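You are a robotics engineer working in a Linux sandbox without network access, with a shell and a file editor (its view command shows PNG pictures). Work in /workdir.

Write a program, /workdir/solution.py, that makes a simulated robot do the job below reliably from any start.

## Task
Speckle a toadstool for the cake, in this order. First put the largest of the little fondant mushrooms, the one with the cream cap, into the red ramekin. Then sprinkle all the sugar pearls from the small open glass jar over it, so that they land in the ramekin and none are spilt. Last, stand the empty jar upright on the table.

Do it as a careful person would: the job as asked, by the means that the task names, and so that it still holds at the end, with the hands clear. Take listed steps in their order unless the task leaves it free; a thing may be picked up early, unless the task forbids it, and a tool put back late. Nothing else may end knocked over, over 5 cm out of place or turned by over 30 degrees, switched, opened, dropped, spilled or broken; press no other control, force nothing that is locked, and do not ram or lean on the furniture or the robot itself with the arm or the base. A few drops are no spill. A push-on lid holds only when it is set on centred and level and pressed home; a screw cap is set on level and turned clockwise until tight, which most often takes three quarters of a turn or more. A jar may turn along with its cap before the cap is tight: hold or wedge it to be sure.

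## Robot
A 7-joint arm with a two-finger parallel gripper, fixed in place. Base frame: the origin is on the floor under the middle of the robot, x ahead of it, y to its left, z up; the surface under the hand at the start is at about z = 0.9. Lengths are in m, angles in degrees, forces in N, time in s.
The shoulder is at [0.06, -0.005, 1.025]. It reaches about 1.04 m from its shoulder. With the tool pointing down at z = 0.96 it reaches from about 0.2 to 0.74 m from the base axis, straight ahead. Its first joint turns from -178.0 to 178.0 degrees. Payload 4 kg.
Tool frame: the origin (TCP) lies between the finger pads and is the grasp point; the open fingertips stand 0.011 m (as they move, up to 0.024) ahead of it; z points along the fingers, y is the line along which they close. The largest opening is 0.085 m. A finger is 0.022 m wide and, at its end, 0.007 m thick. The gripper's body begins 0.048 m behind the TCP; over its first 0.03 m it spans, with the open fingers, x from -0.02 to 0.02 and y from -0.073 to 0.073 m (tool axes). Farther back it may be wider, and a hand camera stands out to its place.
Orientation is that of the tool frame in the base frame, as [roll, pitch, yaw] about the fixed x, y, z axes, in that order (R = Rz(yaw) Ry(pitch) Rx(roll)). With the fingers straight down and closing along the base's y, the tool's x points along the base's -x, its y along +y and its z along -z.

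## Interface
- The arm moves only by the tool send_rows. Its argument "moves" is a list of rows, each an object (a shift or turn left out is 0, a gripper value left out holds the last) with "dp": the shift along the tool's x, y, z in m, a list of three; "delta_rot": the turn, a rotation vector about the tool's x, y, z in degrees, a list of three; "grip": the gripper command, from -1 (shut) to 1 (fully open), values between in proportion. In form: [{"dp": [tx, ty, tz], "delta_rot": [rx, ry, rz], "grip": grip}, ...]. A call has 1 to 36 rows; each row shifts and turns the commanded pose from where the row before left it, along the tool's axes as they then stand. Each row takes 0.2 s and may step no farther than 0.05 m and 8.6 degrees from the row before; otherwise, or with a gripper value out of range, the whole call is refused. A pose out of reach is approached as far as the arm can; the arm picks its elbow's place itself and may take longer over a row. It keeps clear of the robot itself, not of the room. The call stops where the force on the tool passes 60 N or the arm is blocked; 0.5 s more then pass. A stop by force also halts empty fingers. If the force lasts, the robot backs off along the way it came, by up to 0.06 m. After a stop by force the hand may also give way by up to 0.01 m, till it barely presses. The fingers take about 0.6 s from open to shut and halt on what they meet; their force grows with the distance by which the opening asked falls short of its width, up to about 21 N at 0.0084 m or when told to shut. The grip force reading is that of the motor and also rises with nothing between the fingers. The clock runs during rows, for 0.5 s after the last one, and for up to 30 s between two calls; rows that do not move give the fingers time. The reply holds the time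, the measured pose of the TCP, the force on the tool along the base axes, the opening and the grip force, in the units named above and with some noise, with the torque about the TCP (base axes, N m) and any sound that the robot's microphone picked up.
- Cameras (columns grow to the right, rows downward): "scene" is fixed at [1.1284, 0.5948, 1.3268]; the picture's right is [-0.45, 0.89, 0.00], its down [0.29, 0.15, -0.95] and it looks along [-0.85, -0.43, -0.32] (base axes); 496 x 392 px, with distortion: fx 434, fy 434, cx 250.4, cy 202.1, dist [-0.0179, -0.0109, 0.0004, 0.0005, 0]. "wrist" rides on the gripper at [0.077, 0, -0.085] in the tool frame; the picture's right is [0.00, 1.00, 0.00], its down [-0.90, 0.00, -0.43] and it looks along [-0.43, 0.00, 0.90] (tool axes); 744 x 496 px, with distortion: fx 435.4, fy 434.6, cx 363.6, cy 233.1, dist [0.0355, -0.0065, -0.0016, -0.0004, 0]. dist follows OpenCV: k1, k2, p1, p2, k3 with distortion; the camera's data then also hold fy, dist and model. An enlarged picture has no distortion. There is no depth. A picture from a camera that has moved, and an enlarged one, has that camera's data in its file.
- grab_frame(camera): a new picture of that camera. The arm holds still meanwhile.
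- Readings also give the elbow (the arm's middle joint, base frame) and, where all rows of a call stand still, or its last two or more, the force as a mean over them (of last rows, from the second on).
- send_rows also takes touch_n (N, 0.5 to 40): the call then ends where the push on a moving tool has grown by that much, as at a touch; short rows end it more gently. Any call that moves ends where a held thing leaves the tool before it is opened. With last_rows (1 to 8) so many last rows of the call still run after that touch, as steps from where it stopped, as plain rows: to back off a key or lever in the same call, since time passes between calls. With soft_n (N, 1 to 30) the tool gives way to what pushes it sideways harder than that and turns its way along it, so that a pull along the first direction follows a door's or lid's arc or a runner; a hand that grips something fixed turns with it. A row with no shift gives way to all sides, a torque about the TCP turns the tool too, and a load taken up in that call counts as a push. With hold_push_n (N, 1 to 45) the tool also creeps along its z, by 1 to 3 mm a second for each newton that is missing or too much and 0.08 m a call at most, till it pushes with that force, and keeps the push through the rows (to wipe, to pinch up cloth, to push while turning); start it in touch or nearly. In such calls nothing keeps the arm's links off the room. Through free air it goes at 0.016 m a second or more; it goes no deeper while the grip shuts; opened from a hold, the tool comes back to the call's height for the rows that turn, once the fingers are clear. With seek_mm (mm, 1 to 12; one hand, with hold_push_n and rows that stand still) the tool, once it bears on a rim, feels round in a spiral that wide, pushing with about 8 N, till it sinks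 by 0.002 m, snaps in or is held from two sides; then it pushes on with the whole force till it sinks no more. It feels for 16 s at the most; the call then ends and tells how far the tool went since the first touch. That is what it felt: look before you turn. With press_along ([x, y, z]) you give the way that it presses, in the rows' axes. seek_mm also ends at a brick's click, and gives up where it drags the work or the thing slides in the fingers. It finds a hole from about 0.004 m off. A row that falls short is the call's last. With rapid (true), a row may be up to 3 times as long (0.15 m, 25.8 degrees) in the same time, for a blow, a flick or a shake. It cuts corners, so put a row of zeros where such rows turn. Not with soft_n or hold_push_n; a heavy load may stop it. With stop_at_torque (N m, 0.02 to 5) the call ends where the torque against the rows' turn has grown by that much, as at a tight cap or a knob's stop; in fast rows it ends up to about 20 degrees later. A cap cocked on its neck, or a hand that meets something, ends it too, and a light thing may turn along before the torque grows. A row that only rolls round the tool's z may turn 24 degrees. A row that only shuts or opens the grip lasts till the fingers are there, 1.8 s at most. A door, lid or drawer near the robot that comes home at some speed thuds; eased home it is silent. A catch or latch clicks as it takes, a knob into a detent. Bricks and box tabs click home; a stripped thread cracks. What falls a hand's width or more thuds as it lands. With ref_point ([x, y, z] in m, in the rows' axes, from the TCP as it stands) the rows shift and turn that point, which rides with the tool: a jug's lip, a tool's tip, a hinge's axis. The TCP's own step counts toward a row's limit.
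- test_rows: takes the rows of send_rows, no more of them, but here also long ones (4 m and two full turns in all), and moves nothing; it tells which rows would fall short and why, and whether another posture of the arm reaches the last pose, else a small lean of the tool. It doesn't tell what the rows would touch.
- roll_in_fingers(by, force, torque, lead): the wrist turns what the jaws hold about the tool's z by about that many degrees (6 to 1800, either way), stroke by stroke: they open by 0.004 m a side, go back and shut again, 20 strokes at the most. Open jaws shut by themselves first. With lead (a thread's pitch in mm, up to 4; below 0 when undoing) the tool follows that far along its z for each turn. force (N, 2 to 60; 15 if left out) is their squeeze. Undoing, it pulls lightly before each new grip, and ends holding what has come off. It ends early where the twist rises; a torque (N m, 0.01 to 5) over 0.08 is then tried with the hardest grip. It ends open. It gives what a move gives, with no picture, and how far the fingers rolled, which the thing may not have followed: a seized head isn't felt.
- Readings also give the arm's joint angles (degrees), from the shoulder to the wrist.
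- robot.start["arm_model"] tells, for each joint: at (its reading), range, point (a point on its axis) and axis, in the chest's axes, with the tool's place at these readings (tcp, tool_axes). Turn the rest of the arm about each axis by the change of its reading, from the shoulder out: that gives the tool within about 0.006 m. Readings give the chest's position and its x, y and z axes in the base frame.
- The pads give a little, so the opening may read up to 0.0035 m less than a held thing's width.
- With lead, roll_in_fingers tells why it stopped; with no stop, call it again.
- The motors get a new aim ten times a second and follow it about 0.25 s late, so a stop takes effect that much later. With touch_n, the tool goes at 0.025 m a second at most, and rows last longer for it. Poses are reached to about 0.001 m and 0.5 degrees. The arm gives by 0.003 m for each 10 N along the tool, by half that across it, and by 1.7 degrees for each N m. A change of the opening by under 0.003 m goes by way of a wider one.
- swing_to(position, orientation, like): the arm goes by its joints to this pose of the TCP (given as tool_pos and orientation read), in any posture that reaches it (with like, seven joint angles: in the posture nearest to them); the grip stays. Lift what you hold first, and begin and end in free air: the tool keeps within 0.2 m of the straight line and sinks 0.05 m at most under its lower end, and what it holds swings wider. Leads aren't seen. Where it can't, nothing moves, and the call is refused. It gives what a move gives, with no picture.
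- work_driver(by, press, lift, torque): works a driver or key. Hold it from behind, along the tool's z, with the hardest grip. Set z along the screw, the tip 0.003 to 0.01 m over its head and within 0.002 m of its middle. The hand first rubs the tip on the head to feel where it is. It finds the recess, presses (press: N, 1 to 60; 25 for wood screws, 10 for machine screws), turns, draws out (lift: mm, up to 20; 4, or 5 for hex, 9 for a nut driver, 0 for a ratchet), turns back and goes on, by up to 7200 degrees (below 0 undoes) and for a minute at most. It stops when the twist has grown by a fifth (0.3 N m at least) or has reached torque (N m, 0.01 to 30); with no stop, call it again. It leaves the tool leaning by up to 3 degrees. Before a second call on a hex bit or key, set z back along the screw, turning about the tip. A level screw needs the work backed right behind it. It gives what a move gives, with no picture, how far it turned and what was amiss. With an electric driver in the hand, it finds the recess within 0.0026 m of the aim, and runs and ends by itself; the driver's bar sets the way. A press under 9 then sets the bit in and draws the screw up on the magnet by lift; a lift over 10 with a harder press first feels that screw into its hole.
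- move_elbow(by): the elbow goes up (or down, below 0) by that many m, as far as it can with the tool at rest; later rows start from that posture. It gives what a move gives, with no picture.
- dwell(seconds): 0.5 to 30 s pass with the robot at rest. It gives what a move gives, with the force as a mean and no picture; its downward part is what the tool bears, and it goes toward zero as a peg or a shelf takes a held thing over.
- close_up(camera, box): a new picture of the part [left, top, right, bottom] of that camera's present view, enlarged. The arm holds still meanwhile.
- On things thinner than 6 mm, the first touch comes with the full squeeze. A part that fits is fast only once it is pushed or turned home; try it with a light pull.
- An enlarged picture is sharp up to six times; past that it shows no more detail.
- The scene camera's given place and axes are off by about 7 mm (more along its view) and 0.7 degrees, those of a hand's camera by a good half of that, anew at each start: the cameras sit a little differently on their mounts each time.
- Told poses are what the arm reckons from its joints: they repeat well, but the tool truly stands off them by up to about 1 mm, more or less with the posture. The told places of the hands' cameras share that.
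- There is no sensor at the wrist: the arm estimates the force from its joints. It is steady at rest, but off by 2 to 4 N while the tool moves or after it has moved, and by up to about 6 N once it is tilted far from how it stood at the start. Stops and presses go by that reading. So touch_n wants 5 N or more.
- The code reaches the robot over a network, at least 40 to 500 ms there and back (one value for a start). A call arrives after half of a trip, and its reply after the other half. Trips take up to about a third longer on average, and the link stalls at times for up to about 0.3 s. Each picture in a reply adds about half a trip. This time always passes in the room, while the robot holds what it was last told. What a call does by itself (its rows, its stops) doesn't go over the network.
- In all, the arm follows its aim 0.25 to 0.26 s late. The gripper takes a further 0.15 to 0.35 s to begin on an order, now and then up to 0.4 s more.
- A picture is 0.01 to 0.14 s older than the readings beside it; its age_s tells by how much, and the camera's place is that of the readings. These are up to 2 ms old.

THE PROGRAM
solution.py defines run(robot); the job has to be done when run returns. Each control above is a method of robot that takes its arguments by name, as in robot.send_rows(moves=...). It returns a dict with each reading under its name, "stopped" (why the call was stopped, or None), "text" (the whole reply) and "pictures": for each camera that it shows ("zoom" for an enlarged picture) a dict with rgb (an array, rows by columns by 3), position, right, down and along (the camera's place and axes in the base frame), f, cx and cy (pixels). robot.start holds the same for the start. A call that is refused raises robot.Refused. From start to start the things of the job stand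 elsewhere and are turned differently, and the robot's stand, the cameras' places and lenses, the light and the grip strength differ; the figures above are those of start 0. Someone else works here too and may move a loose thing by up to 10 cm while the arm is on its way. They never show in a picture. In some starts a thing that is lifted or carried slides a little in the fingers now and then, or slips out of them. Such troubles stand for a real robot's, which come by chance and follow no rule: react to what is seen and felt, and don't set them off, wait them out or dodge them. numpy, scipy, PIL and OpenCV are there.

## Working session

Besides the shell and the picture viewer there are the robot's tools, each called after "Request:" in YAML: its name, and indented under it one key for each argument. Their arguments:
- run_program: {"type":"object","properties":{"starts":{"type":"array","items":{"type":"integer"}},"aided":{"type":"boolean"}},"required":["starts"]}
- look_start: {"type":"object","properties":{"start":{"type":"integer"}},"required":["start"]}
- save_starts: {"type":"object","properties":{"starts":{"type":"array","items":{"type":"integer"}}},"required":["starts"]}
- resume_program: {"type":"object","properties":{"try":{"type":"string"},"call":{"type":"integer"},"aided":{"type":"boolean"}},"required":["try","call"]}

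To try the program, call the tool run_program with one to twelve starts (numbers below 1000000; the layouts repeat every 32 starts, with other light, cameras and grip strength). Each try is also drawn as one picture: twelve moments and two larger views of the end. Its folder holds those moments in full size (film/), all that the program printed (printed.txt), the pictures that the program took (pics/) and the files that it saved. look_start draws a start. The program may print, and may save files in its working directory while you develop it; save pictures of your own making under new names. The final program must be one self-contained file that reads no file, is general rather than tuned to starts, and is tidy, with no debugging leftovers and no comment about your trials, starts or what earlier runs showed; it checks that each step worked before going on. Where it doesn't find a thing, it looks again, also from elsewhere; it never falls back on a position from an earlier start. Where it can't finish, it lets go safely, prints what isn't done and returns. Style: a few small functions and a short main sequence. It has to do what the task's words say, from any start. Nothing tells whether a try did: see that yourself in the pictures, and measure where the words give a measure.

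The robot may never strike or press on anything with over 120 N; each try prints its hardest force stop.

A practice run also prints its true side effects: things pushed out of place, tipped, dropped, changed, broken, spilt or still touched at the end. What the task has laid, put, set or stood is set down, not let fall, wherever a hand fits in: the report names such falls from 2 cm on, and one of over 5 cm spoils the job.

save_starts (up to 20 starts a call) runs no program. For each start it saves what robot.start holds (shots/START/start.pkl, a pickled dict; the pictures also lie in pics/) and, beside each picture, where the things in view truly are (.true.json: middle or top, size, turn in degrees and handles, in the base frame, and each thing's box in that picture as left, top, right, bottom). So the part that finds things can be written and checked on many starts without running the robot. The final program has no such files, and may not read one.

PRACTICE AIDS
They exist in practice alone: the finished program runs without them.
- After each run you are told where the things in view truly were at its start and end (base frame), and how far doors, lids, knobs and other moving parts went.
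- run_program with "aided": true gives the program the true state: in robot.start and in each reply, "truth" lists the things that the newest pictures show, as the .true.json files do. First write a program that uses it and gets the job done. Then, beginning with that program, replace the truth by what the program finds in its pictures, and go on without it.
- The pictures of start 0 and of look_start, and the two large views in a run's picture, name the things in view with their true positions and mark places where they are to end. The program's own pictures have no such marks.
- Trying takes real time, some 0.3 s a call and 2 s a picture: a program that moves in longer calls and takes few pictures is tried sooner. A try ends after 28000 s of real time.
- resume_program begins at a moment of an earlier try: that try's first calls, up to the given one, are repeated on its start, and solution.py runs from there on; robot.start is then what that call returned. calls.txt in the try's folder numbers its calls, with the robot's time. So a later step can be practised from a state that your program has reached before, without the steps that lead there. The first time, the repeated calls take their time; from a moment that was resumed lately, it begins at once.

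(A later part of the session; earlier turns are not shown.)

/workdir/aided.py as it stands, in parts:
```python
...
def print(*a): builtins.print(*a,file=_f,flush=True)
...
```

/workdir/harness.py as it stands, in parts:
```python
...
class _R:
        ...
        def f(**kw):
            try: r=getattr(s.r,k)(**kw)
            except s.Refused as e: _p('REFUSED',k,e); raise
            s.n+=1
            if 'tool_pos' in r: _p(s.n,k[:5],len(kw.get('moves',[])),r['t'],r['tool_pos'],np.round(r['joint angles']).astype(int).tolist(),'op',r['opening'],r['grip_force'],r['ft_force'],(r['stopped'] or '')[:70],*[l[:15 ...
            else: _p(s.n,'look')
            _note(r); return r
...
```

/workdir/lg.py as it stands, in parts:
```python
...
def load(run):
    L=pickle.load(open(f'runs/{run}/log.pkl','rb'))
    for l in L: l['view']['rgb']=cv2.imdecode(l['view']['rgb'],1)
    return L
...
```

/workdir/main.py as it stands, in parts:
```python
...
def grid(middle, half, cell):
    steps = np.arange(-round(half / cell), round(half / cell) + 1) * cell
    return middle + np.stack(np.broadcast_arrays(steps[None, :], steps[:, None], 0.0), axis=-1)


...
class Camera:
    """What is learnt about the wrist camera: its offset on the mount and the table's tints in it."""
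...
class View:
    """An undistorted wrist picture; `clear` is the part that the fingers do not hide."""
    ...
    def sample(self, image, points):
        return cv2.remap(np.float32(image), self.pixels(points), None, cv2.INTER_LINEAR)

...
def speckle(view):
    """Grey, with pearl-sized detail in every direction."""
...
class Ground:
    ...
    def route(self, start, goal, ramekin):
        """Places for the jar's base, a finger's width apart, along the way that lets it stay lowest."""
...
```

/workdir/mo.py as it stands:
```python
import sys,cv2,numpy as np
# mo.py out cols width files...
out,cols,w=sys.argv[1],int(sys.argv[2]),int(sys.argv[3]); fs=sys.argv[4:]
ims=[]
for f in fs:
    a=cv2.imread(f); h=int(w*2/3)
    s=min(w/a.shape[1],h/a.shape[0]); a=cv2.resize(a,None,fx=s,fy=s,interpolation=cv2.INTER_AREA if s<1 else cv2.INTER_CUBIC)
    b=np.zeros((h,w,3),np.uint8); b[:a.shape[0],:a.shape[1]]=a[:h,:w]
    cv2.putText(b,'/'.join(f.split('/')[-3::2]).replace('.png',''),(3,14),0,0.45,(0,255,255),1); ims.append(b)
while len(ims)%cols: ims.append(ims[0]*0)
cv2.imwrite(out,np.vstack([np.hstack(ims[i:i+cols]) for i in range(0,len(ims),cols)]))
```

```bash
cd /workdir; sed -n 336,358p main.py; grep -v look runs/012_start3/trace.txt | cut -c1-190 | head -120
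```

```text
        """Move through the poses; tell why the arm stopped early, if it did."""
        rows = rows_through([self.pose, *poses], step, turn)
        for first in range(0, len(rows), 36):
            self.now = self.robot.send_rows(moves=rows[first:first + 36], **options)
            if self.now["stopped"]:
                return self.now["stopped"]
        return None

    def reach(self, *poses, **options):
        """Move through the poses and insist on arriving."""
        stopped = self.go(*poses, **options)
        if stopped or np.linalg.norm(self.pose[0] - poses[-1][0]) > 0.008:
            raise Trouble(stopped or "the arm does not reach that far")

    def swing(self, pose, like):
        angles = Rotation.from_matrix(pose[1]).as_euler("xyz", degrees=True)
        try:
            self.now = self.robot.swing_to(position=pose[0].tolist(), orientation=angles.tolist(),
                                           like=[float(angle) for angle in like])
        except self.robot.Refused:
            self.go(pose)

    def grip(self, width):
     TRUE M [0.506, 0.027, 0.913] -150.0 8
     TRUE K [0.697, 0.389, 0.923] -40.0 0
     TRUE J [0.269, 0.033, 0.942] -151.0 0
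1 swing 0 7.0 [0.2029, 0.1426, 1.1758] [42, -28, -1, 104, -1, 86, 2] op 0.0853 0.1 [0.6, -0.3, -1.5] 
3 send_ 6 9.8 [0.2619, -0.0001, 1.1759] [24, -29, 9, 104, 9, 87, -15] op 0.0853 0.0 [0.7, 0.2, -1.6] 
5 send_ 6 12.7 [0.2035, -0.1432, 1.1755] [6, -32, 16, 105, 19, 91, -33] op 0.0853 0.1 [0.8, -0.4, 0.1] 
7 send_ 5 15.5 [0.3434, -0.2833, 1.1728] [14, -9, 50, 92, 10, 72, -10] op 0.0853 0.0 [-0.1, 0.1, -1.6] 
9 send_ 5 18.8 [0.4468, -0.1039, 1.1716] [27, -7, 36, 93, 6, 70, -6] op 0.0853 0.0 [0.1, 0.3, -1.3] 
11 send_ 5 21.4 [0.4461, 0.1044, 1.1737] [37, -5, 20, 92, 2, 71, -2] op 0.0853 0.1 [0.5, -1.2, -1.7] 
13 send_ 5 24.6 [0.3439, 0.2826, 1.1722] [49, -4, 4, 92, 0, 70, 0] op 0.0853 0.1 [0.6, -0.2, -0.6] 
15 send_ 5 27.3 [0.4997, 0.4385, 1.1651] [52, 16, 10, 77, -5, 49, 4] op 0.0853 0.0 [0.3, -0.4, -1.8] 
17 send_ 6 30.8 [0.6317, 0.2394, 1.1662] [34, 16, 17, 77, -8, 50, 6] op 0.0853 0.0 [-0.5, -1.7, -1.5] 
19 send_ 6 33.5 [0.6793, -0.0005, 1.1659] [18, 17, 26, 78, -14, 50, 10] op 0.0853 0.1 [-1.4, -0.8, -1.2] 
21 send_ 6 36.2 [0.6328, -0.2373, 1.1677] [2, 17, 36, 78, -18, 51, 12] op 0.0853 0.0 [-0.1, -0.1, -1.0] 
23 send_ 6 39.6 [0.4985, -0.4386, 1.1659] [-16, 18, 42, 78, -21, 52, 15] op 0.0853 0.1 [-1.5, -0.5, -1.2] 
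  > calibrate [-0.2  1.   5. ] [-0.    0.07  0.42] tints [0.01 0.02 0.26]
  > locate the ramekin n12 score 0.69 [0.6975 0.388  0.9   ] yaw 0 err [ 0.5 -1. ]
  > locate the mushroom n12 score 0.69 [0.5075 0.0275 0.9   ] yaw 30 err [1.5 0.5]
25 send_ 17 49.3 [0.4961, 0.0194, 0.9955] [15, 20, 18, 92, -6, 68, 34] op 0.0853 0.1 [0.3, 0.1, -0.1] 
  > locate the mushroom n1 score 0.88 [0.506 0.027 0.9  ] yaw 27 err [0. 0.]
27 send_ 1 51.8 [0.4961, 0.0194, 0.9957] [15, 20, 18, 92, -6, 68, 34] op 0.0264 0.0 [1.0, 0.2, 0.1] 
28 send_ 3 53.4 [0.4934, 0.0206, 0.9523] [15, 23, 18, 97, -8, 62, 32] op 0.0264 0.1 [-0.2, -0.2, -0.4] 
29 send_ 6 55.5 [0.4935, 0.0207, 0.9271] [16, 24, 19, 100, -9, 57, 34] op 0.0264 0.0 [0.3, -1.0, -0.8] 
30 send_ 1 57.0 [0.4932, 0.021, 0.9272] [16, 24, 19, 100, -9, 57, 34] op 0.0093 6.2 [0.5, -0.7, -0.8] 
31 send_ 6 59.1 [0.4934, 0.0207, 1.0069] [17, 19, 20, 91, -7, 71, 31] op 0.0093 6.6 [0.1, -1.0, -1.8] 
     TRUE M [0.506, 0.026, 0.993] -151.0 8
32 send_ 13 62.8 [0.6619, 0.3636, 1.0177] [37, 44, 14, 49, -12, 69, 6] op 0.0093 5.7 [-0.5, 0.0, -1.6] 
     TRUE M [0.677, 0.373, 1.009] -147.0 15
     TRUE M [0.677, 0.372, 1.008] -147.0 15
  > locate the ramekin n1 score 0.66 [0.697  0.3885 0.9   ] yaw 0 err [ 0.  -0.5]
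34 send_ 9 66.9 [0.6848, 0.3771, 0.938] [36, 50, 13, 51, -12, 61, 6] op 0.0093 6.2 [-0.5, -1.0, -1.4] 
     TRUE M [0.701, 0.386, 0.929] -147.0 15
35 send_ 1 68.3 [0.6848, 0.3772, 0.9381] [36, 50, 13, 51, -12, 61, 6] op 0.0197 0.0 [-0.3, -1.4, -1.4] 
     TRUE M [0.701, 0.387, 0.921] -146.0 8
36 send_ 5 70.2 [0.6616, 0.3629, 1.0188] [36, 44, 13, 50, -11, 69, 6] op 0.0197 0.2 [1.1, -0.7, -2.7] 
  > locate the mushroom n1 score 0.54 [0.7005 0.3865 0.908 ] yaw 30 err [-0.5 -0.5]
38 send_ 1 72.8 [0.6618, 0.3631, 1.0186] [36, 44, 13, 49, -11, 69, 6] op 0.0853 0.1 [0.9, -1.1, -2.4] 
39 send_ 6 75.6 [0.5744, 0.3102, 1.1491] [39, 27, 16, 55, -9, 80, 5] op 0.0853 0.1 [-0.1, -0.7, -1.1] 
40 swing 0 79.1 [0.2032, 0.1425, 1.1755] [42, -28, -1, 104, -1, 86, 2] op 0.0853 0.0 [0.4, -1.4, 0.0] 
42 send_ 6 82.0 [0.2621, 0.0008, 1.1753] [24, -29, 9, 104, 9, 87, -15] op 0.0853 0.3 [-0.3, -1.2, -2.0] 
44 send_ 6 84.7 [0.2029, -0.1438, 1.1764] [6, -32, 17, 104, 19, 92, -33] op 0.0853 0.1 [1.0, -2.1, -0.7] 
46 send_ 3 87.6 [0.2725, -0.2125, 1.1746] [11, -22, 31, 100, 20, 81, -24] op 0.0853 0.0 [0.1, -1.0, -0.9] 
48 send_ 6 91.1 [0.3611, -0.0014, 1.1733] [29, -18, 18, 100, 9, 77, -11] op 0.0853 0.0 [-0.5, -0.9, -0.4] 
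50 send_ 6 93.9 [0.2744, 0.2141, 1.174] [46, -16, 1, 99, 0, 77, 0] op 0.0853 0.1 [0.1, -0.1, -1.2] 
52 send_ 3 96.1 [0.3441, 0.2829, 1.1718] [45, -4, 1, 91, 0, 71, 0] op 0.0853 0.0 [0.0, -0.6, -1.2] 
54 send_ 5 98.6 [0.4468, 0.1024, 1.1735] [31, -5, 15, 92, 1, 70, -1] op 0.0853 0.0 [0.1, 0.6, -0.6] 
56 send_ 5 101.9 [0.4465, -0.102, 1.1728] [16, -6, 27, 92, 5, 71, -4] op 0.0853 0.2 [-0.3, -1.1, 0.0] 
58 send_ 5 104.6 [0.3429, -0.2834, 1.1718] [7, -8, 45, 93, 8, 71, -7] op 0.0853 0.1 [0.0, -0.9, -1.2] 
60 send_ 3 106.7 [0.4176, -0.3579, 1.1688] [-1, 9, 53, 84, -11, 64, 10] op 0.0853 0.1 [0.0, -0.3, -1.9] 
62 send_ 6 110.2 [0.5488, -0.1318, 1.1694] [17, 7, 37, 84, -7, 63, 6] op 0.0853 0.0 [0.8, -0.4, -1.0] 
64 send_ 6 113.0 [0.5471, 0.1322, 1.1683] [37, 7, 26, 84, -4, 64, 3] op 0.0853 0.2 [-0.5, -0.3, -2.1] 
66 send_ 6 116.4 [0.418, 0.3558, 1.1714] [52, 6, 9, 83, -2, 63, 2] op 0.0853 0.0 [-0.9, -0.7, -1.3] 
68 send_ 3 119.4 [0.4979, 0.4394, 1.1661] [53, 16, 11, 77, -6, 50, 4] op 0.0853 0.3 [-1.4, -1.1, -1.8] 
70 send_ 6 122.8 [0.6333, 0.2386, 1.1631] [35, 16, 18, 78, -10, 49, 7] op 0.0853 0.1 [-1.8, -1.6, -1.0] 
72 send_ 6 125.5 [0.6805, -0.0002, 1.1671] [19, 17, 27, 77, -14, 51, 10] op 0.0853 0.1 [-0.4, -0.8, -1.7] 
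74 send_ 6 128.3 [0.6325, -0.2371, 1.1669] [3, 18, 36, 78, -18, 51, 13] op 0.0853 0.0 [-0.9, 0.0, -1.6] 
76 send_ 6 131.8 [0.5006, -0.4382, 1.1658] [-14, 19, 44, 78, -23, 51, 16] op 0.0853 0.1 [0.1, -1.3, -1.4] 
  > locate the ramekin n19 score 0.65 [0.6975 0.3885 0.9   ] yaw 0 err [ 0.5 -0.5]
  > locate the jar of pearls n19 score 0.77 [0.2695 0.033  0.9   ] yaw 0 err [0.5 0. ]
78 swing 0 144.6 [0.3161, -0.0786, 1.0916] [-70, 38, -47, 87, -15, 110, 132] op 0.0853 0.1 [0.3, -0.9, 0.1] 
79 send_ 1 145.7 [0.3174, -0.0786, 1.0927] [-70, 38, -47, 87, -15, 110, 131] op 0.0853 0.1 [0.3, -1.9, -0.3] 
  > locate the jar of pearls n1 score 0.86 [0.27  0.033 0.9  ] yaw 0 err [1. 0.]
81 send_ 4 148.1 [0.2986, -0.0351, 0.9838] [-68, 43, -46, 103, -11, 90, 136] op 0.0853 0.0 [1.1, -2.3, -0.1] 
  > locate the jar of pearls n1 score 0.85 [0.2695 0.0325 0.9   ] yaw 0 err [ 0.5 -0.5]
83 send_ 6 150.8 [0.2695, 0.0323, 0.9423] [-66, 44, -46, 118, -13, 74, 138] op 0.0853 0.0 [0.2, -1.9, -1.1] 
84 send_ 1 153.1 [0.2695, 0.0324, 0.9423] [-66, 44, -46, 118, -13, 73, 138] op 0.058 38.7 [0.2, -1.7, -0.9] 
  > route 17 17 17 17 17 17 17 17 17 17 17 17 17 17 17 17 18 33 48 57 57 57 53 38 35 35 35 20 17 17 17 17 17 17 17 17 17 17 17 17 17 17 17 17 17 17 17 17 17 17 17 20 20 20 20 20 20 20 20 20 
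86 send_ 2 155.2 [0.269, 0.0321, 0.9598] [-67, 41, -48, 117, -14, 76, 137] op 0.058 39.2 [0.3, -1.5, -2.4] 
     TRUE J [0.269, 0.033, 0.96] -151.0 0
  > sits_well True ncc 1.00 shift [0. 0. 0.] true rel 1 0 tilt 0
88 send_ 4 157.6 [0.3074, 0.033, 0.9603] [-65, 43, -47, 113, -16, 76, 134] op 0.058 38.8 [-0.3, -2.0, -2.3] 
     TRUE J [0.308, 0.034, 0.961] -155.0 1
     TRUE J [0.307, 0.034, 0.96] -155.0 1
  > sits_well True ncc 0.99 shift [0. 0. 0.] true rel 1 -0 tilt 1
90 send_ 4 160.0 [0.3421, 0.0243, 0.9599] [-65, 44, -46, 110, -19, 74, 132] op 0.058 38.8 [-0.5, -1.0, -3.3] 
     TRUE J [0.342, 0.025, 0.96] -161.0 0
  > sits_well True ncc 0.99 shift [0. 0. 0.] true rel 1 0 tilt 0
92 send_ 4 162.3 [0.3782, 0.0204, 0.9595] [-64, 46, -46, 106, -21, 73, 130] op 0.058 38.6 [0.9, -0.7, -1.6] 
     TRUE J [0.378, 0.022, 0.96] -165.0 0
  > sits_well True ncc 0.98 shift [0. 0. 0.] true rel 2 0 tilt 0
94 send_ 4 164.8 [0.4148, 0.016, 0.9612] [-62, 46, -45, 102, -23, 72, 127] op 0.058 38.5 [-2.0, -1.1, -1.7] 
     TRUE J [0.415, 0.017, 0.961] -169.0 0
     TRUE J [0.415, 0.017, 0.962] -169.0 0
  > sits_well True ncc 0.97 shift [0. 0. 0.] true rel 1 1 tilt 0
96 send_ 7 167.8 [0.4507, 0.0334, 0.9994] [-58, 44, -47, 97, -26, 74, 121] op 0.058 39.3 [-0.6, -0.8, -1.8] 
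     TRUE J [0.451, 0.034, 1.0] -170.0 0
  > sits_well True ncc 0.97 shift [0. 0. 0.] true rel 1 1 tilt 0
98 send_ 5 170.3 [0.4747, 0.0697, 0.9779] [-52, 48, -46, 96, -26, 70, 120] op 0.058 38.8 [-1.5, -1.6, -2.5] 
     TRUE J [0.475, 0.071, 0.978] -168.0 0
  > sits_well True ncc 0.97 shift [0. 0. 0.] true rel 1 0 tilt 0
100 send_ 5 173.2 [0.4738, 0.106, 0.9599] [-46, 50, -46, 95, -25, 68, 121] op 0.058 39.0 [-0.2, -1.9, -1.7] 
     TRUE J [0.474, 0.107, 0.96] -163.0 0
  > sits_well True ncc 0.97 shift [0. 0. 0.] true rel 1 0 tilt 0
102 send_ 4 175.5 [0.5013, 0.1414, 0.9598] [-40, 52, -46, 91, -26, 67, 118] op 0.058 39.1 [-0.7, -1.3, -1.4] 
     TRUE J [0.502, 0.143, 0.96] -162.0 0
     TRUE J [0.501, 0.142, 0.96] -162.0 0
  > sits_well True ncc 0.97 shift [0. 0. 0.] true rel 1 0 tilt 0
104 send_ 4 177.9 [0.5379, 0.1773, 0.9598] [-34, 54, -45, 86, -27, 64, 114] op 0.058 38.5 [-1.5, -1.7, -2.3] 
     TRUE J [0.538, 0.179, 0.96] -164.0 0
     TRUE J [0.538, 0.179, 0.961] -164.0 0
  > sits_well True ncc 0.96 shift [0. 0. 0.] true rel 2 1 tilt 0
106 send_ 4 180.2 [0.5735, 0.2144, 0.9603] [-29, 55, -45, 83, -29, 60, 110] op 0.058 38.3 [-0.4, -1.4, -1.4] 
     TRUE J [0.574, 0.216, 0.961] -168.0 0
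     TRUE J [0.574, 0.215, 0.961] -168.0 0
  > sits_well True ncc 0.96 shift [0. 0. 0.] true rel 1 1 tilt 0
108 send_ 4 182.7 [0.6094, 0.2501, 0.9602] [-24, 56, -44, 78, -30, 57, 106] op 0.058 38.2 [-0.6, -2.3, -2.2] 
     TRUE J [0.61, 0.251, 0.961] -171.0 0
  > sits_well True ncc 0.96 shift [0. 0. 0.] true rel 1 1 tilt 0
  > locate the ramekin n1 score 0.51 [0.698 0.39  0.9  ] yaw 0 err [1. 1.]
110 send_ 4 185.2 [0.6452, 0.2801, 0.9598] [-20, 58, -43, 75, -31, 52, 103] op 0.058 39.0 [-0.5, -1.7, -2.2] 
     TRUE J [0.646, 0.281, 0.96] -175.0 0
     TRUE J [0.646, 0.281, 0.961] -175.0 0
  > sits_well True ncc 0.95 shift [0. 0. 0.] true rel 1 1 tilt 0
  > locate the ramekin n1 score 0.53 [0.697 0.389 0.9  ] yaw 0 err [0. 0.]
112 send_ 4 187.6 [0.6815, 0.2797, 0.9627] [-18, 58, -42, 71, -32, 50, 99] op 0.058 38.7 [-0.4, -1.4, -2.2] 
     TRUE J [0.683, 0.281, 0.963] 180.0 0
     TRUE J [0.682, 0.281, 0.964] 180.0 0
  > sits_well True ncc 0.95 shift [0. 0. 0.] true rel 1 1 tilt 0
  > locate the ramekin n1 score 0.56 [0.6965 0.3885 0.9   ] yaw 0 err [-0.5 -0.5]
114 send_ 4 190.2 [0.7174, 0.3054, 0.9634] [-14, 60, -41, 68, -33, 45, 96] op 0.058 38.2 [-0.5, -0.6, -2.7] 
```

```bash
cd /workdir; grep -v look runs/012_start3/trace.txt | cut -c1-170 | sed -n 121,215p | grep -v TRUE; grep '>' runs/012_start4/trace.txt | grep -v sits_well | cut -c1-200; ls runs/012_start3/pics | tail -90 | head -30
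```

```text
  > sits_well True ncc 0.95 shift [0. 0. 0.] true rel 2 2 tilt 0
  > locate the ramekin n1 score 0.53 [0.6965 0.389  0.9   ] yaw 0 err [-0.5  0. ]
116 send_ 4 192.6 [0.7545, 0.3148, 0.9631] [-11, 61, -38, 62, -33, 44, 91] op 0.058 39.8 [-0.1, -0.7, -1.6] 
  > sits_well True ncc 0.95 shift [0. 0. 0.] true rel 1 1 tilt 1
118 send_ 2 194.7 [0.7688, 0.3267, 0.9598] [-9, 62, -38, 60, -33, 42, 90] op 0.058 38.7 [-1.9, -0.7, -3.3] 
  > sits_well True ncc 0.95 shift [0. 0. 0.] true rel 2 1 tilt 0
  > way_back 14 to [0.655 0.28  0.918]
120 send_ 17 199.9 [0.7514, 0.3426, 0.9881] [18, 52, -15, 42, 5, 62, 98] op 0.058 38.8 [-1.7, -0.6, -2.8] 
  > locate the ramekin n1 score 0.34 [0.6965 0.3875 0.9   ] yaw 0 err [-0.5 -1.5]
122 send_ 8 203.0 [0.7377, 0.3515, 0.9905] [40, 44, 8, 64, 27, 41, 80] op 0.058 39.0 [0.6, -1.4, -2.4] 
123 send_ 32 210.3 [0.7212, 0.3665, 1.0123] [71, 56, 44, 77, 57, 34, 44] op 0.058 38.3 [-1.7, -1.1, -3.0] 
124 dwell 0 212.2 [0.7211, 0.3666, 1.0123] [71, 56, 44, 77, 57, 34, 44] op 0.058 39.1 [-1.7, -0.8, -3.8] 
125 send_ 23 217.7 [0.7673, 0.326, 0.9629] [-8, 61, -37, 60, -35, 42, 90] op 0.058 38.1 [-1.7, -1.2, -2.6] 
126 send_ 14 221.5 [0.6554, 0.2794, 0.9606] [-19, 58, -42, 74, -32, 52, 102] op 0.058 38.1 [-0.1, -2.6, -3.0] 
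  > pearl_share 0.0821
128 send_ 14 225.8 [0.769, 0.3272, 0.9597] [-8, 62, -37, 60, -34, 42, 90] op 0.058 38.3 [-0.9, -1.2, -2.1] 
129 send_ 17 230.1 [0.7512, 0.3425, 0.9868] [18, 53, -14, 41, 5, 63, 98] op 0.058 38.0 [0.1, 0.2, -1.4] 
  > locate the ramekin n1 score 0.35 [0.6965 0.3875 0.9   ] yaw 0 err [-0.5 -1.5]
131 send_ 8 233.1 [0.7376, 0.3513, 0.9923] [41, 44, 9, 65, 26, 40, 80] op 0.058 38.1 [0.6, -0.1, -3.5] 
132 send_ 36 241.2 [0.7181, 0.3693, 1.0169] [74, 58, 47, 77, 58, 34, 42] op 0.058 39.0 [-1.4, -1.1, -3.6] 
133 send_ 2 242.5 [0.717, 0.3703, 1.0186] [75, 60, 49, 78, 59, 35, 40] op 0.058 38.2 [-1.0, -0.7, -3.2] 
134 dwell 0 244.4 [0.7169, 0.3705, 1.0191] [75, 60, 49, 78, 59, 35, 41] op 0.058 38.2 [-0.6, -0.2, -2.9] 
135 send_ 24 250.1 [0.7679, 0.3253, 0.9635] [-8, 61, -36, 60, -35, 42, 91] op 0.058 38.9 [-1.3, -1.2, -2.1] 
136 send_ 14 253.8 [0.6549, 0.2806, 0.9616] [-19, 58, -42, 74, -32, 52, 102] op 0.058 38.7 [0.0, -1.4, -1.1] 
  > pearl_share 0.0672
138 send_ 14 258.4 [0.7686, 0.3266, 0.9583] [-8, 62, -37, 60, -34, 42, 90] op 0.058 38.5 [-0.7, -0.9, -1.9] 
139 send_ 17 262.6 [0.7522, 0.3425, 0.988] [19, 53, -14, 40, 4, 63, 98] op 0.058 38.6 [-1.2, -0.8, -2.8] 
  > locate the ramekin n1 score 0.35 [0.6965 0.3875 0.9   ] yaw 0 err [-0.5 -1.5]
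141 send_ 8 266.1 [0.7375, 0.3522, 0.9914] [41, 44, 9, 64, 26, 40, 80] op 0.058 38.7 [-0.8, 0.4, -2.6] 
142 send_ 36 274.2 [0.7184, 0.3687, 1.0162] [74, 58, 48, 78, 58, 34, 42] op 0.058 38.5 [-0.4, -2.3, -3.1] 
143 send_ 2 275.6 [0.7173, 0.3695, 1.0185] [75, 60, 49, 78, 59, 35, 40] op 0.058 38.3 [-1.2, -1.2, -4.6] 
144 dwell 0 277.5 [0.7174, 0.3696, 1.0188] [75, 60, 49, 78, 59, 34, 40] op 0.058 38.5 [-0.4, -1.1, -4.4] 
145 send_ 24 283.2 [0.7686, 0.3252, 0.9632] [-8, 61, -36, 60, -35, 43, 91] op 0.058 38.6 [-0.7, -1.5, -2.5] 
146 send_ 14 286.9 [0.654, 0.2809, 0.9607] [-19, 58, -42, 74, -32, 52, 102] op 0.058 38.3 [0.1, -2.7, -1.1] 
  > pearl_share 0.0710
148 send_ 14 291.3 [0.7689, 0.3268, 0.9596] [-8, 62, -37, 60, -34, 42, 90] op 0.058 38.5 [-1.4, -0.8, -2.2] 
  > way_back 14 to [0.655 0.28  0.918]
149 send_ 14 295.4 [0.6545, 0.2792, 0.9613] [-19, 58, -42, 73, -32, 53, 102] op 0.058 38.7 [0.8, -1.4, -2.3] 
150 send_ 10 298.2 [0.6549, 0.2797, 0.9423] [-19, 59, -42, 74, -32, 51, 104] op 0.058 38.4 [-0.7, -2.0, -0.5] stopped in row 9: the force on the tool changed by as much a
151 send_ 1 299.7 [0.6549, 0.2797, 0.9422] [-19, 59, -42, 74, -32, 51, 104] op 0.0847 0.0 [-0.6, -1.7, -1.2] 
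152 send_ 5 301.6 [0.6516, 0.2063, 0.9845] [-26, 56, -42, 72, -31, 60, 103] op 0.0847 0.0 [-1.3, -0.3, -1.4] 
153 send_ 5 303.7 [0.626, 0.198, 1.1504] [-28, 43, -44, 64, -32, 75, 88] op 0.0847 0.0 [-0.2, 0.1, -1.0] 
154 send_ 1 304.8 [0.6262, 0.1978, 1.1498] [-28, 43, -44, 64, -32, 75, 88] op 0.0847 0.0 [-0.2, 0.3, -1.1] 
155 swing 0 310.3 [0.1759, 0.1654, 1.1763] [52, -28, -1, 104, -1, 86, 2] op 0.0847 0.0 [0.6, -0.8, -0.9] 
157 send_ 7 313.3 [0.262, -0.001, 1.1755] [30, -29, 11, 104, 11, 88, -18] op 0.0847 0.1 [0.1, -0.8, -1.2] 
159 send_ 7 316.3 [0.1752, -0.1655, 1.1761] [7, -34, 18, 105, 23, 95, -41] op 0.0847 0.1 [0.7, -1.3, -2.7] 
161 send_ 3 318.4 [0.2329, -0.246, 1.1742] [14, -26, 36, 100, 26, 84, -32] op 0.0847 0.1 [-0.6, -0.5, -0.2] 
163 send_ 5 321.7 [0.3463, -0.096, 1.1735] [29, -21, 28, 100, 16, 79, -20] op 0.0847 0.1 [1.0, -1.0, -0.5] 
165 send_ 5 324.3 [0.3453, 0.0957, 1.1738] [43, -18, 15, 100, 8, 77, -10] op 0.0847 0.0 [0.7, 0.0, -1.3] 
167 send_ 5 327.0 [0.2329, 0.2472, 1.1745] [57, -16, 2, 99, 1, 77, -1] op 0.0847 0.1 [-0.5, -1.5, -2.3] 
169 send_ 3 329.2 [0.2907, 0.3277, 1.1728] [57, -4, 2, 91, 0, 71, 0] op 0.0847 0.1 [-0.6, -0.8, -1.4] 
171 send_ 6 332.7 [0.4395, 0.1284, 1.1718] [39, -5, 18, 92, 2, 71, -2] op 0.0847 0.0 [0.0, -0.3, -1.4] 
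173 send_ 6 336.5 [0.4408, -0.1263, 1.1715] [24, -6, 38, 92, 6, 71, -5] op 0.0847 0.1 [0.2, 0.0, -1.5] 
175 send_ 6 339.3 [0.2892, -0.3282, 1.1714] [11, -11, 55, 93, 13, 72, -12] op 0.0847 0.1 [1.4, 0.2, -2.0] 
177 send_ 3 341.5 [0.3501, -0.4143, 1.1695] [0, 11, 69, 84, -17, 66, 14] op 0.0847 0.2 [-0.8, -0.9, -0.8] 
179 send_ 6 345.0 [0.5068, -0.2338, 1.1683] [20, 8, 56, 85, -11, 63, 10] op 0.0847 0.0 [-0.4, -1.0, -1.2] 
181 send_ 6 347.8 [0.5662, 0.0004, 1.1701] [38, 8, 45, 84, -8, 64, 7] op 0.0847 0.1 [0.2, -0.8, -1.1] 
183 send_ 6 351.3 [0.5091, 0.2325, 1.1698] [52, 7, 29, 84, -6, 64, 5] op 0.0847 0.1 [-0.4, -0.4, -1.3] 
185 send_ 6 354.0 [0.3484, 0.4148, 1.1685] [66, 7, 13, 83, -2, 63, 2] op 0.0847 0.0 [-0.6, -1.0, -1.3] 
187 send_ 3 356.1 [0.4173, 0.5078, 1.1659] [67, 16, 17, 77, -9, 50, 7] op 0.0847 0.1 [-0.7, -1.5, -1.3] 
189 send_ 7 359.8 [0.6094, 0.288, 1.1651] [48, 17, 29, 78, -14, 50, 10] op 0.0847 0.1 [-0.3, -0.5, -1.1] 
191 send_ 7 362.8 [0.6806, 0.0001, 1.1651] [26, 18, 38, 78, -20, 51, 14] op 0.0847 0.1 [-0.5, -0.5, -2.1] 
  > calibrate [0.8 2.  1.4] [-0.17  0.26 -0.39] tints [ 0.03 -0.01  0.25]
  > locate the ramekin n12 score 0.67 [0.6    0.3695 0.9   ] yaw 0 err [0.  0.5]
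  > locate the mushroom n12 score 0.70 [0.543 0.063 0.9  ] yaw 30 err [1. 1.]
  > locate the mushroom n1 score 0.89 [0.542 0.063 0.9  ] yaw 27 err [-0.  1.]
  > locate the ramekin n1 score 0.68 [0.6    0.3695 0.9   ] yaw 0 err [0.  0.5]
  > locate the mushroom n1 score 0.48 [0.601 0.368 0.908] yaw 33 err [0. 1.]
  > locate the ramekin n19 score 0.66 [0.6  0.37 0.9 ] yaw 0 err [0. 1.]
  > locate the jar of pearls n19 score 0.78 [0.2765 0.0735 0.9   ] yaw 0 err [0.5 0.5]
  > locate the jar of pearls n1 score 0.85 [0.277 0.074 0.9  ] yaw 0 err [1. 1.]
  > locate the jar of pearls n1 score 0.79 [0.278  0.0735 0.9   ] yaw 0 err [2.  0.5]
  > route 17 17 17 17 17 17 17 17 17 17 17 17 17 25 40 55 60 60 60 60 60 60 60 60 50 35 20 17 17 17 17 17 17 17 17 17 17 17 17 17 17 17 17 17 17
  > locate the ramekin n1 score 0.37 [0.602 0.372 0.9  ] yaw 0 err [2. 3.]
  > locate the ramekin n1 score 0.45 [0.6015 0.3715 0.9   ] yaw 0 err [1.5 2.5]
  > locate the ramekin n1 score 0.49 [0.6005 0.3705 0.9   ] yaw 0 err [0.5 1.5]
  > locate the ramekin n1 score 0.52 [0.6005 0.37   0.9   ] yaw 0 err [0.5 1. ]
  > locate the ramekin n1 score 0.55 [0.6    0.3695 0.9   ] yaw 0 err [0.  0.5]
  > way_back 1 to [0.675 0.312 0.918]
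  > locate the ramekin n1 score 0.38 [0.601 0.369 0.9  ] yaw 0 err [1. 0.]
  > pearl_share 0.0009
  > jar_stands True 0.58
  > pearl_share 0.7493
302_wrist.json
302_wrist.png
304_wrist.json
304_wrist.png
307_wrist.json
307_wrist.png
309_wrist.json
309_wrist.png
311_wrist.json
311_wrist.png
313_wrist.json
313_wrist.png
315_wrist.json
315_wrist.png
317_wrist.json
317_wrist.png
319_wrist.json
319_wrist.png
321_wrist.json
321_wrist.png
323_wrist.json
323_wrist.png
326_wrist.json
326_wrist.png
328_wrist.json
328_wrist.png
330_wrist.json
330_wrist.png
332_wrist.json
332_wrist.png
```

```bash
cd /workdir; P=runs/012_start3/pics; ls $P | grep png | sed -n 52,66p; python mo.py v/a.png 2 744 $P/121_wrist.png $P/127_wrist.png $P/137_wrist.png $P/147_wrist.png
```

```text
136_wrist.png
138_wrist.png
140_wrist.png
143_wrist.png
145_wrist.png
147_wrist.png
155_wrist.png
159_wrist.png
167_wrist.png
171_wrist.png
179_wrist.png
190_wrist.png
192_wrist.png
194_wrist.png
196_wrist.png[ WARN:0@0.012] global loadsave.cpp:275 findDecoder imread_('runs/012_start3/pics/121_wrist.png'): can't open/read file: check file path/integrity
Traceback (most recent call last):
  File "/workdir/mo.py", line 7, in <module>
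    s=min(w/a.shape[1],h/a.shape[0]); a=cv2.resize(a,None,fx=s,fy=s,interpolation=cv2.INTER_AREA if s<1 else cv2.INTER_CUBIC)
            ^^^^^^^
AttributeError: 'NoneType' object has no attribute 'shape'
```

```bash
cd /workdir; P=runs/012_start3/pics; ls $P | grep png | tr '\n' ' '; sed -n 118,130p runs/012_start3/calls.txt | cut -c1-150
```

```text
000_scene.png 000_wrist.png 003_wrist.png 005_wrist.png 008_wrist.png 010_wrist.png 013_wrist.png 015_wrist.png 018_wrist.png 020_wrist.png 023_wrist.png 025_wrist.png 028_wrist.png 030_wrist.png 033_wrist.png 042_wrist.png 047_wrist.png 052_wrist.png 055_wrist.png 057_wrist.png 060_wrist.png 062_wrist.png 065_wrist.png 067_wrist.png 069_wrist.png 072_wrist.png 075_wrist.png 077_wrist.png 080_wrist.png 082_wrist.png 085_wrist.png 087_wrist.png 090_wrist.png 092_wrist.png 094_wrist.png 097_wrist.png 101_wrist.png 103_wrist.png 107_wrist.png 109_wrist.png 111_wrist.png 113_wrist.png 116_wrist.png 118_wrist.png 120_wrist.png 122_wrist.png 125_wrist.png 127_wrist.png 129_wrist.png 131_wrist.png 134_wrist.png 136_wrist.png 138_wrist.png 140_wrist.png 143_wrist.png 145_wrist.png 147_wrist.png 155_wrist.png 159_wrist.png 167_wrist.png 171_wrist.png 179_wrist.png 190_wrist.png 192_wrist.png 194_wrist.png 196_wrist.png 198_wrist.png 200_wrist.png 203_wrist.png 205_wrist.png 207_wrist.png 209_wrist.png 211_wrist.png 213_wrist.png 216_wrist.png 218_wrist.png 220_wrist.png 222_wrist.png 224_wrist.png 226_wrist.png 228_wrist.png 231_wrist.png 233_wrist.png 236_wrist.png 238_wrist.png 240_wrist.png 243_wrist.png 245_wrist.png 247_wrist.png 249_wrist.png 251_wrist.png 253_wrist.png 255_wrist.png 258_wrist.png 260_wrist.png 262_wrist.png 264_wrist.png 266_wrist.png 268_wrist.png 270_wrist.png 272_wrist.png 275_wrist.png 277_wrist.png 279_wrist.png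 281_wrist.png 283_wrist.png 288_wrist.png 290_wrist.png 292_wrist.png 294_wrist.png 296_wrist.png 298_wrist.png 300_wrist.png 302_wrist.png 304_wrist.png 307_wrist.png 309_wrist.png 311_wrist.png 313_wrist.png 315_wrist.png 317_wrist.png 319_wrist.png 321_wrist.png 323_wrist.png 326_wrist.png 328_wrist.png 330_wrist.png 332_wrist.png 334_wrist.png 336_wrist.png 338_wrist.png 340_wrist.png 345_wrist.png 347_wrist.png 349_wrist.png 351_wrist.png 353_wrist.png 355_wrist.png 357_wrist.png 359_wrist.png 361_wrist.png 363_wrist.png 366_wrist.png 368_wrist.png 370_wrist.png 372_wrist.png 374_wrist.png 376_wrist.png 378_wrist.png 380_wrist.png 382_wrist.png 384_wrist.png 387_wrist.png 389_wrist.png 391_wrist.png 393_wrist.png 395_wrist.png 397_wrist.png 118 194.7 s send_rows
119 195.1 s grab_frame
120 199.9 s send_rows
121 200.3 s grab_frame
122 203.0 s send_rows
123 210.3 s send_rows
124 212.2 s dwell
125 217.7 s send_rows
126 221.5 s send_rows
127 221.9 s grab_frame
128 225.8 s send_rows
129 230.1 s send_rows
130 230.4 s grab_frame
```

```bash
cd /workdir; P=runs/012_start3/pics; python mo.py v/a.png 2 744 $P/147_wrist.png $P/155_wrist.png $P/159_wrist.png $P/179_wrist.png && echo ok
```

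```text
ok
```

View /workdir/v/a.png

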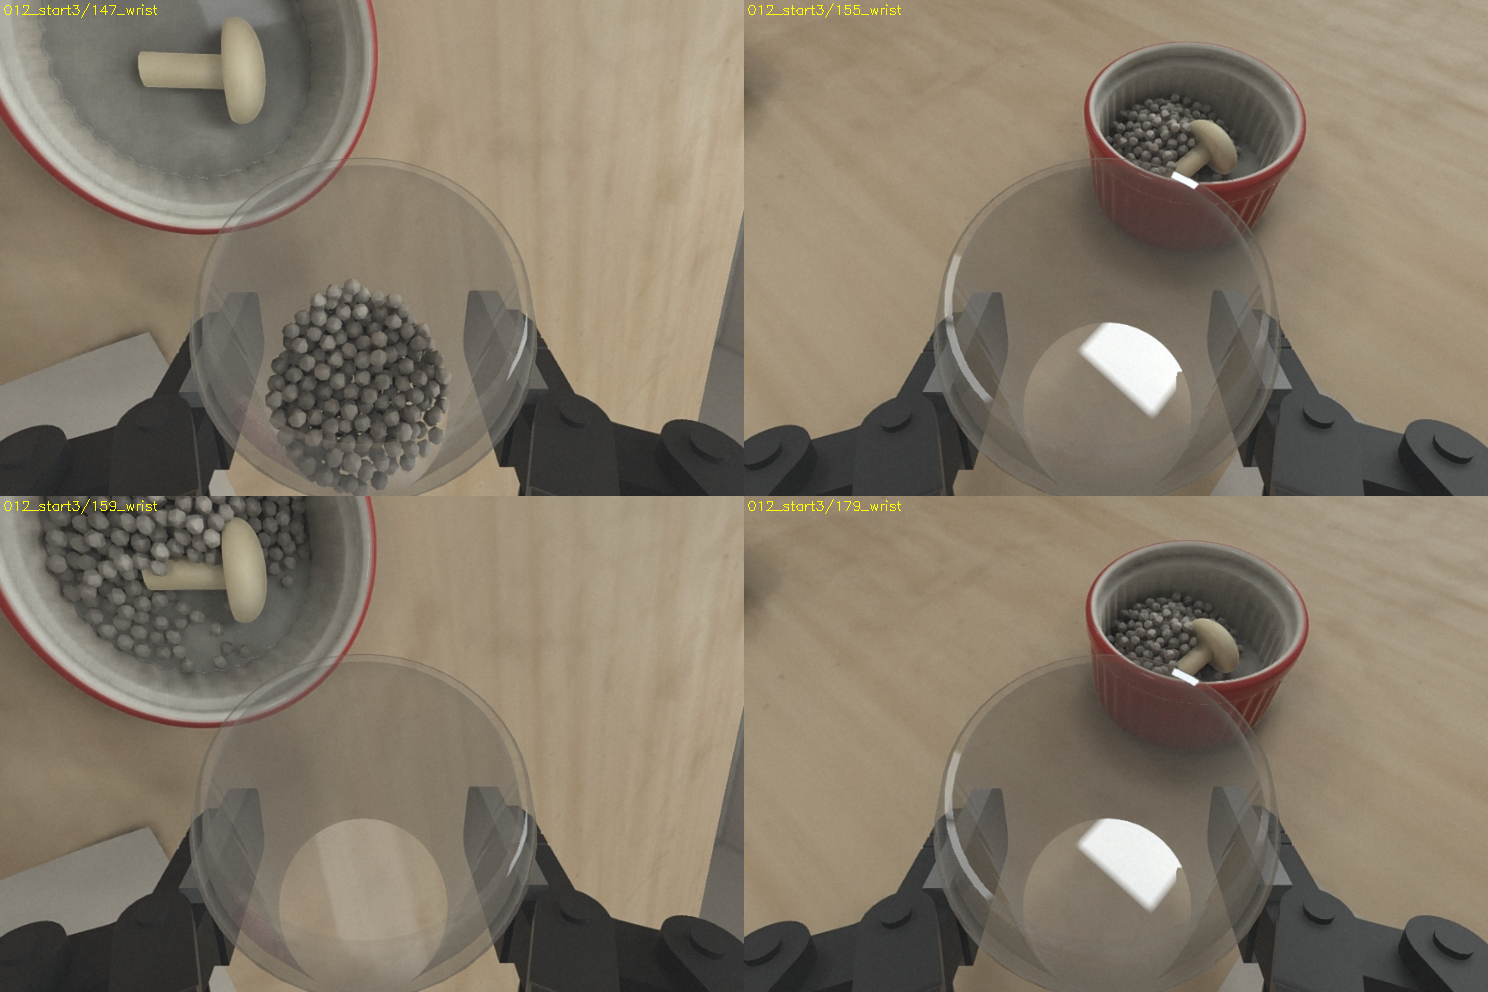

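```bash
cd /workdir; python - <<'E'
import cv2,numpy as np
ims=[cv2.imread(f'runs/012_start{s}/route.png') for s in (3,4)]
ims=[cv2.resize(i[::-1],(750,750),interpolation=cv2.INTER_NEAREST) for i in ims]
cv2.imwrite('v/a.png',np.hstack(ims))
E
cat runs/012_start3/pics/155_wrist.json | head -c 700; python mo.py v/b.png 2 744 runs/012_start3/pics/0{65,67,69,80}_wrist.png; sed -n 300,325p main.py
```

```text
{"position": [0.6536, 0.2439, 1.0684], "right": [0.9986, -0.0529, 0.0012], "down": [-0.043, -0.8236, -0.5656], "along": [0.0309, 0.5647, -0.8247], "f": 435.4, "cx": 363.6, "cy": 233.1, "fy": 434.6, "dist": [0.0355, -0.0065, -0.0016, -0.0004, 0], "model": "radial", "age_s": 0.038}        steps = np.arange(len(cells))
        lift = (lift - 0.005 * np.maximum(abs(steps - steps[:, None]) - 2, 0)).max(axis=1)
        spots[0], spots[-1] = start, goal
        return list((spots + lift[:, None] * UP)[np.r_[steps[:-1:3], -1]])

    def way_back(self, way):
        """The way backward as far as the first place with bare table under it, else to its start."""
        room = [i for i, base in enumerate(way) if self.bare.flat[self.cell(base)]]
        return way[max(room, default=0):][::-1]


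def cheapest_path(cost, start, goal):
    index = np.arange(cost.size).reshape(cost.shape)
    links = [(index[:-1], index[1:], 1), (index[:, :-1], index[:, 1:], 1),
             (index[:-1, :-1], index[1:, 1:], 1.41), (index[:-1, 1:], index[1:, :-1], 1.41)]
    graph = sum(sparse.csr_matrix(((length * (cost.flat[a] + cost.flat[b])).ravel(), (a.ravel(), b.ravel())),
                                  (cost.size, cost.size)) for a, b, length in links)
    toward_goal = sparse.csgraph.dijkstra(graph, False, goal, return_predecessors=True)[1]
    path = [start]
    while path[-1] != goal:
        path.append(toward_goal[path[-1]])
    return path


# ---------------------------------------------------------------- the arm
```

View /workdir/v/a.png

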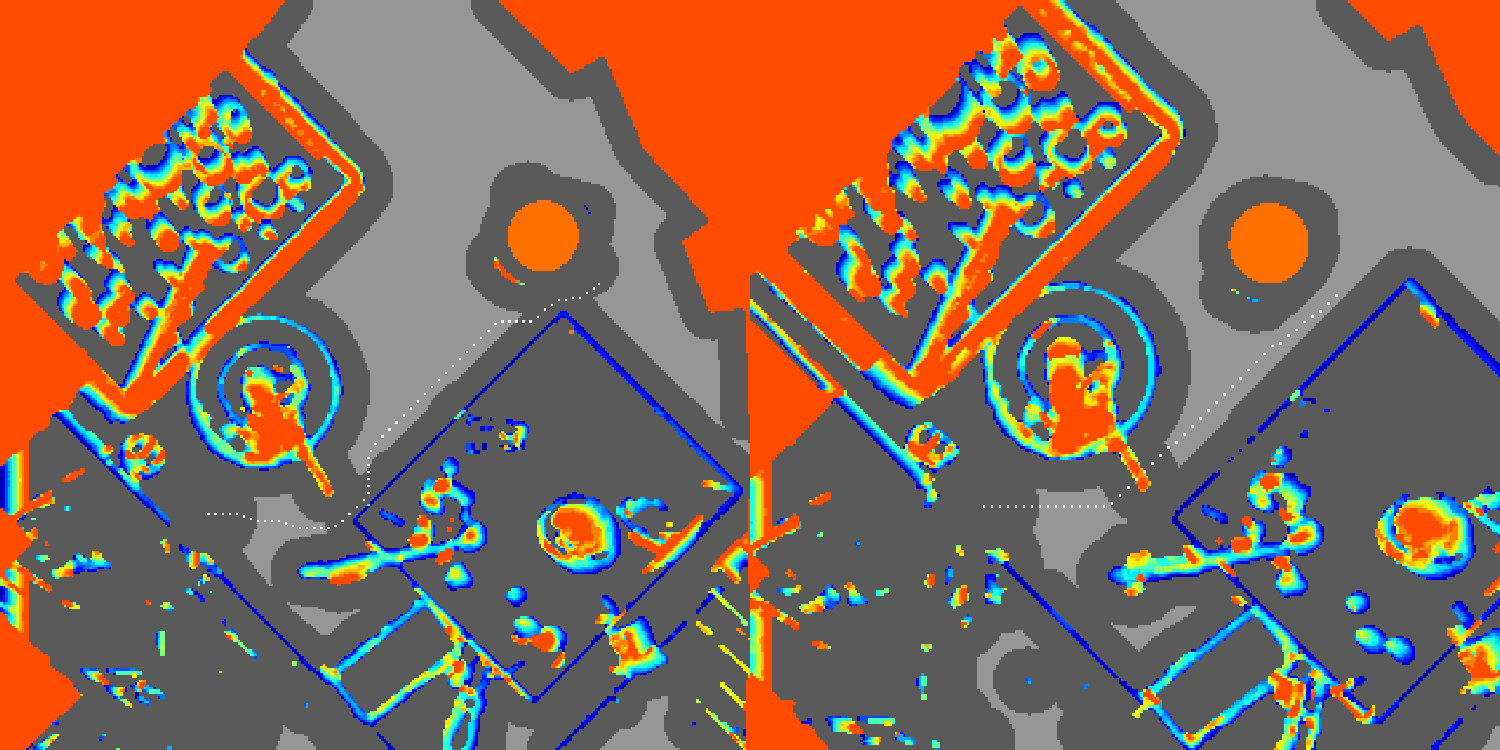

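View /workdir/v/b.png

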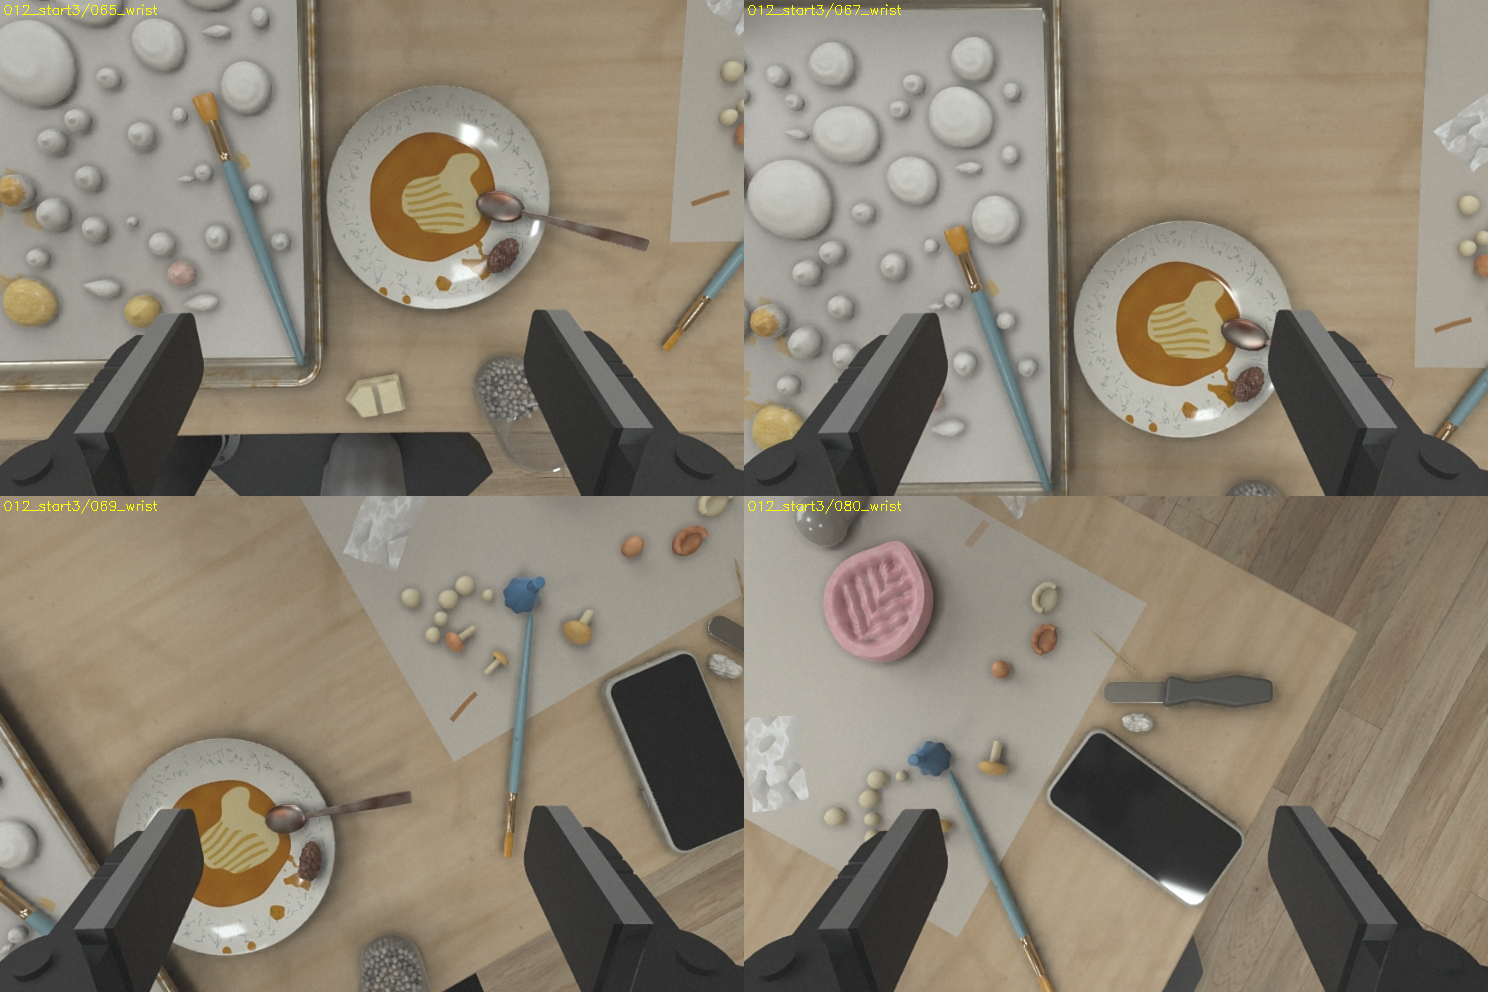

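```bash
cd /workdir; cat > rv.py <<'E'
import json,glob,cv2,numpy as np,importlib
import main as M
def pic(f):
    d=json.load(open(f[:-4]+'.json')); d['rgb']=cv2.imread(f)[...,::-1].copy(); return d
def cam(run):
    c=M.Camera()
    for l in open(run+'/trace.txt'):
        if '> calibrate' in l:
            import re
            n=[float(x) for x in re.findall(r'-?\d+\.?\d*',l)]
            c.mount=np.r_[np.array(n[:3])/1000,np.radians(n[3:6])]; c.table_tints=np.array(n[6:9]); break
    return c
def view(run,n,c=None,opening=0.058): return M.View(pic(f'{run}/pics/{n:03d}_wrist.png'),c or cam(run),opening)
E
python - <<'E'
from rv import *
from scipy import ndimage
r='runs/012_start3'
out=[]
for n,base in ((147,[0.7688,0.3267,0.918]),(155,[0.655,0.28,0.918]),(159,[0.7688,0.3267,0.918]),(179,[0.655,0.28,0.918])):
    v=view(r,n); mid=np.array(base)+0.005*M.UP
    P=M.grid(mid,0.035,0.0002)
    g=v.sample(v.grey,P); s=v.sample(M.speckle(v),P)
    print(n,np.median(v.grey[v.clear]),np.percentile(g,[5,50,95,99.9]))
    out.append(np.vstack([np.clip(np.exp(g)-8,0,255),s*255]))
cv2.imwrite('v/a.png',np.hstack(out))
E
```

```text
147 5.013925 [4.17820215 4.75391769 4.90935659 5.10587826]
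155 4.9880643 [0.         4.77416372 5.54177904 5.56322041]
159 4.9477143 [4.60666227 4.80904722 5.07686806 5.10038996]
179 4.9536004 [0.         4.73744583 5.50759888 5.52805243][ WARN:0@0.746] global loadsave.cpp:1063 imwrite_ Unsupported depth image for selected encoder is fallbacked to CV_8U.
```

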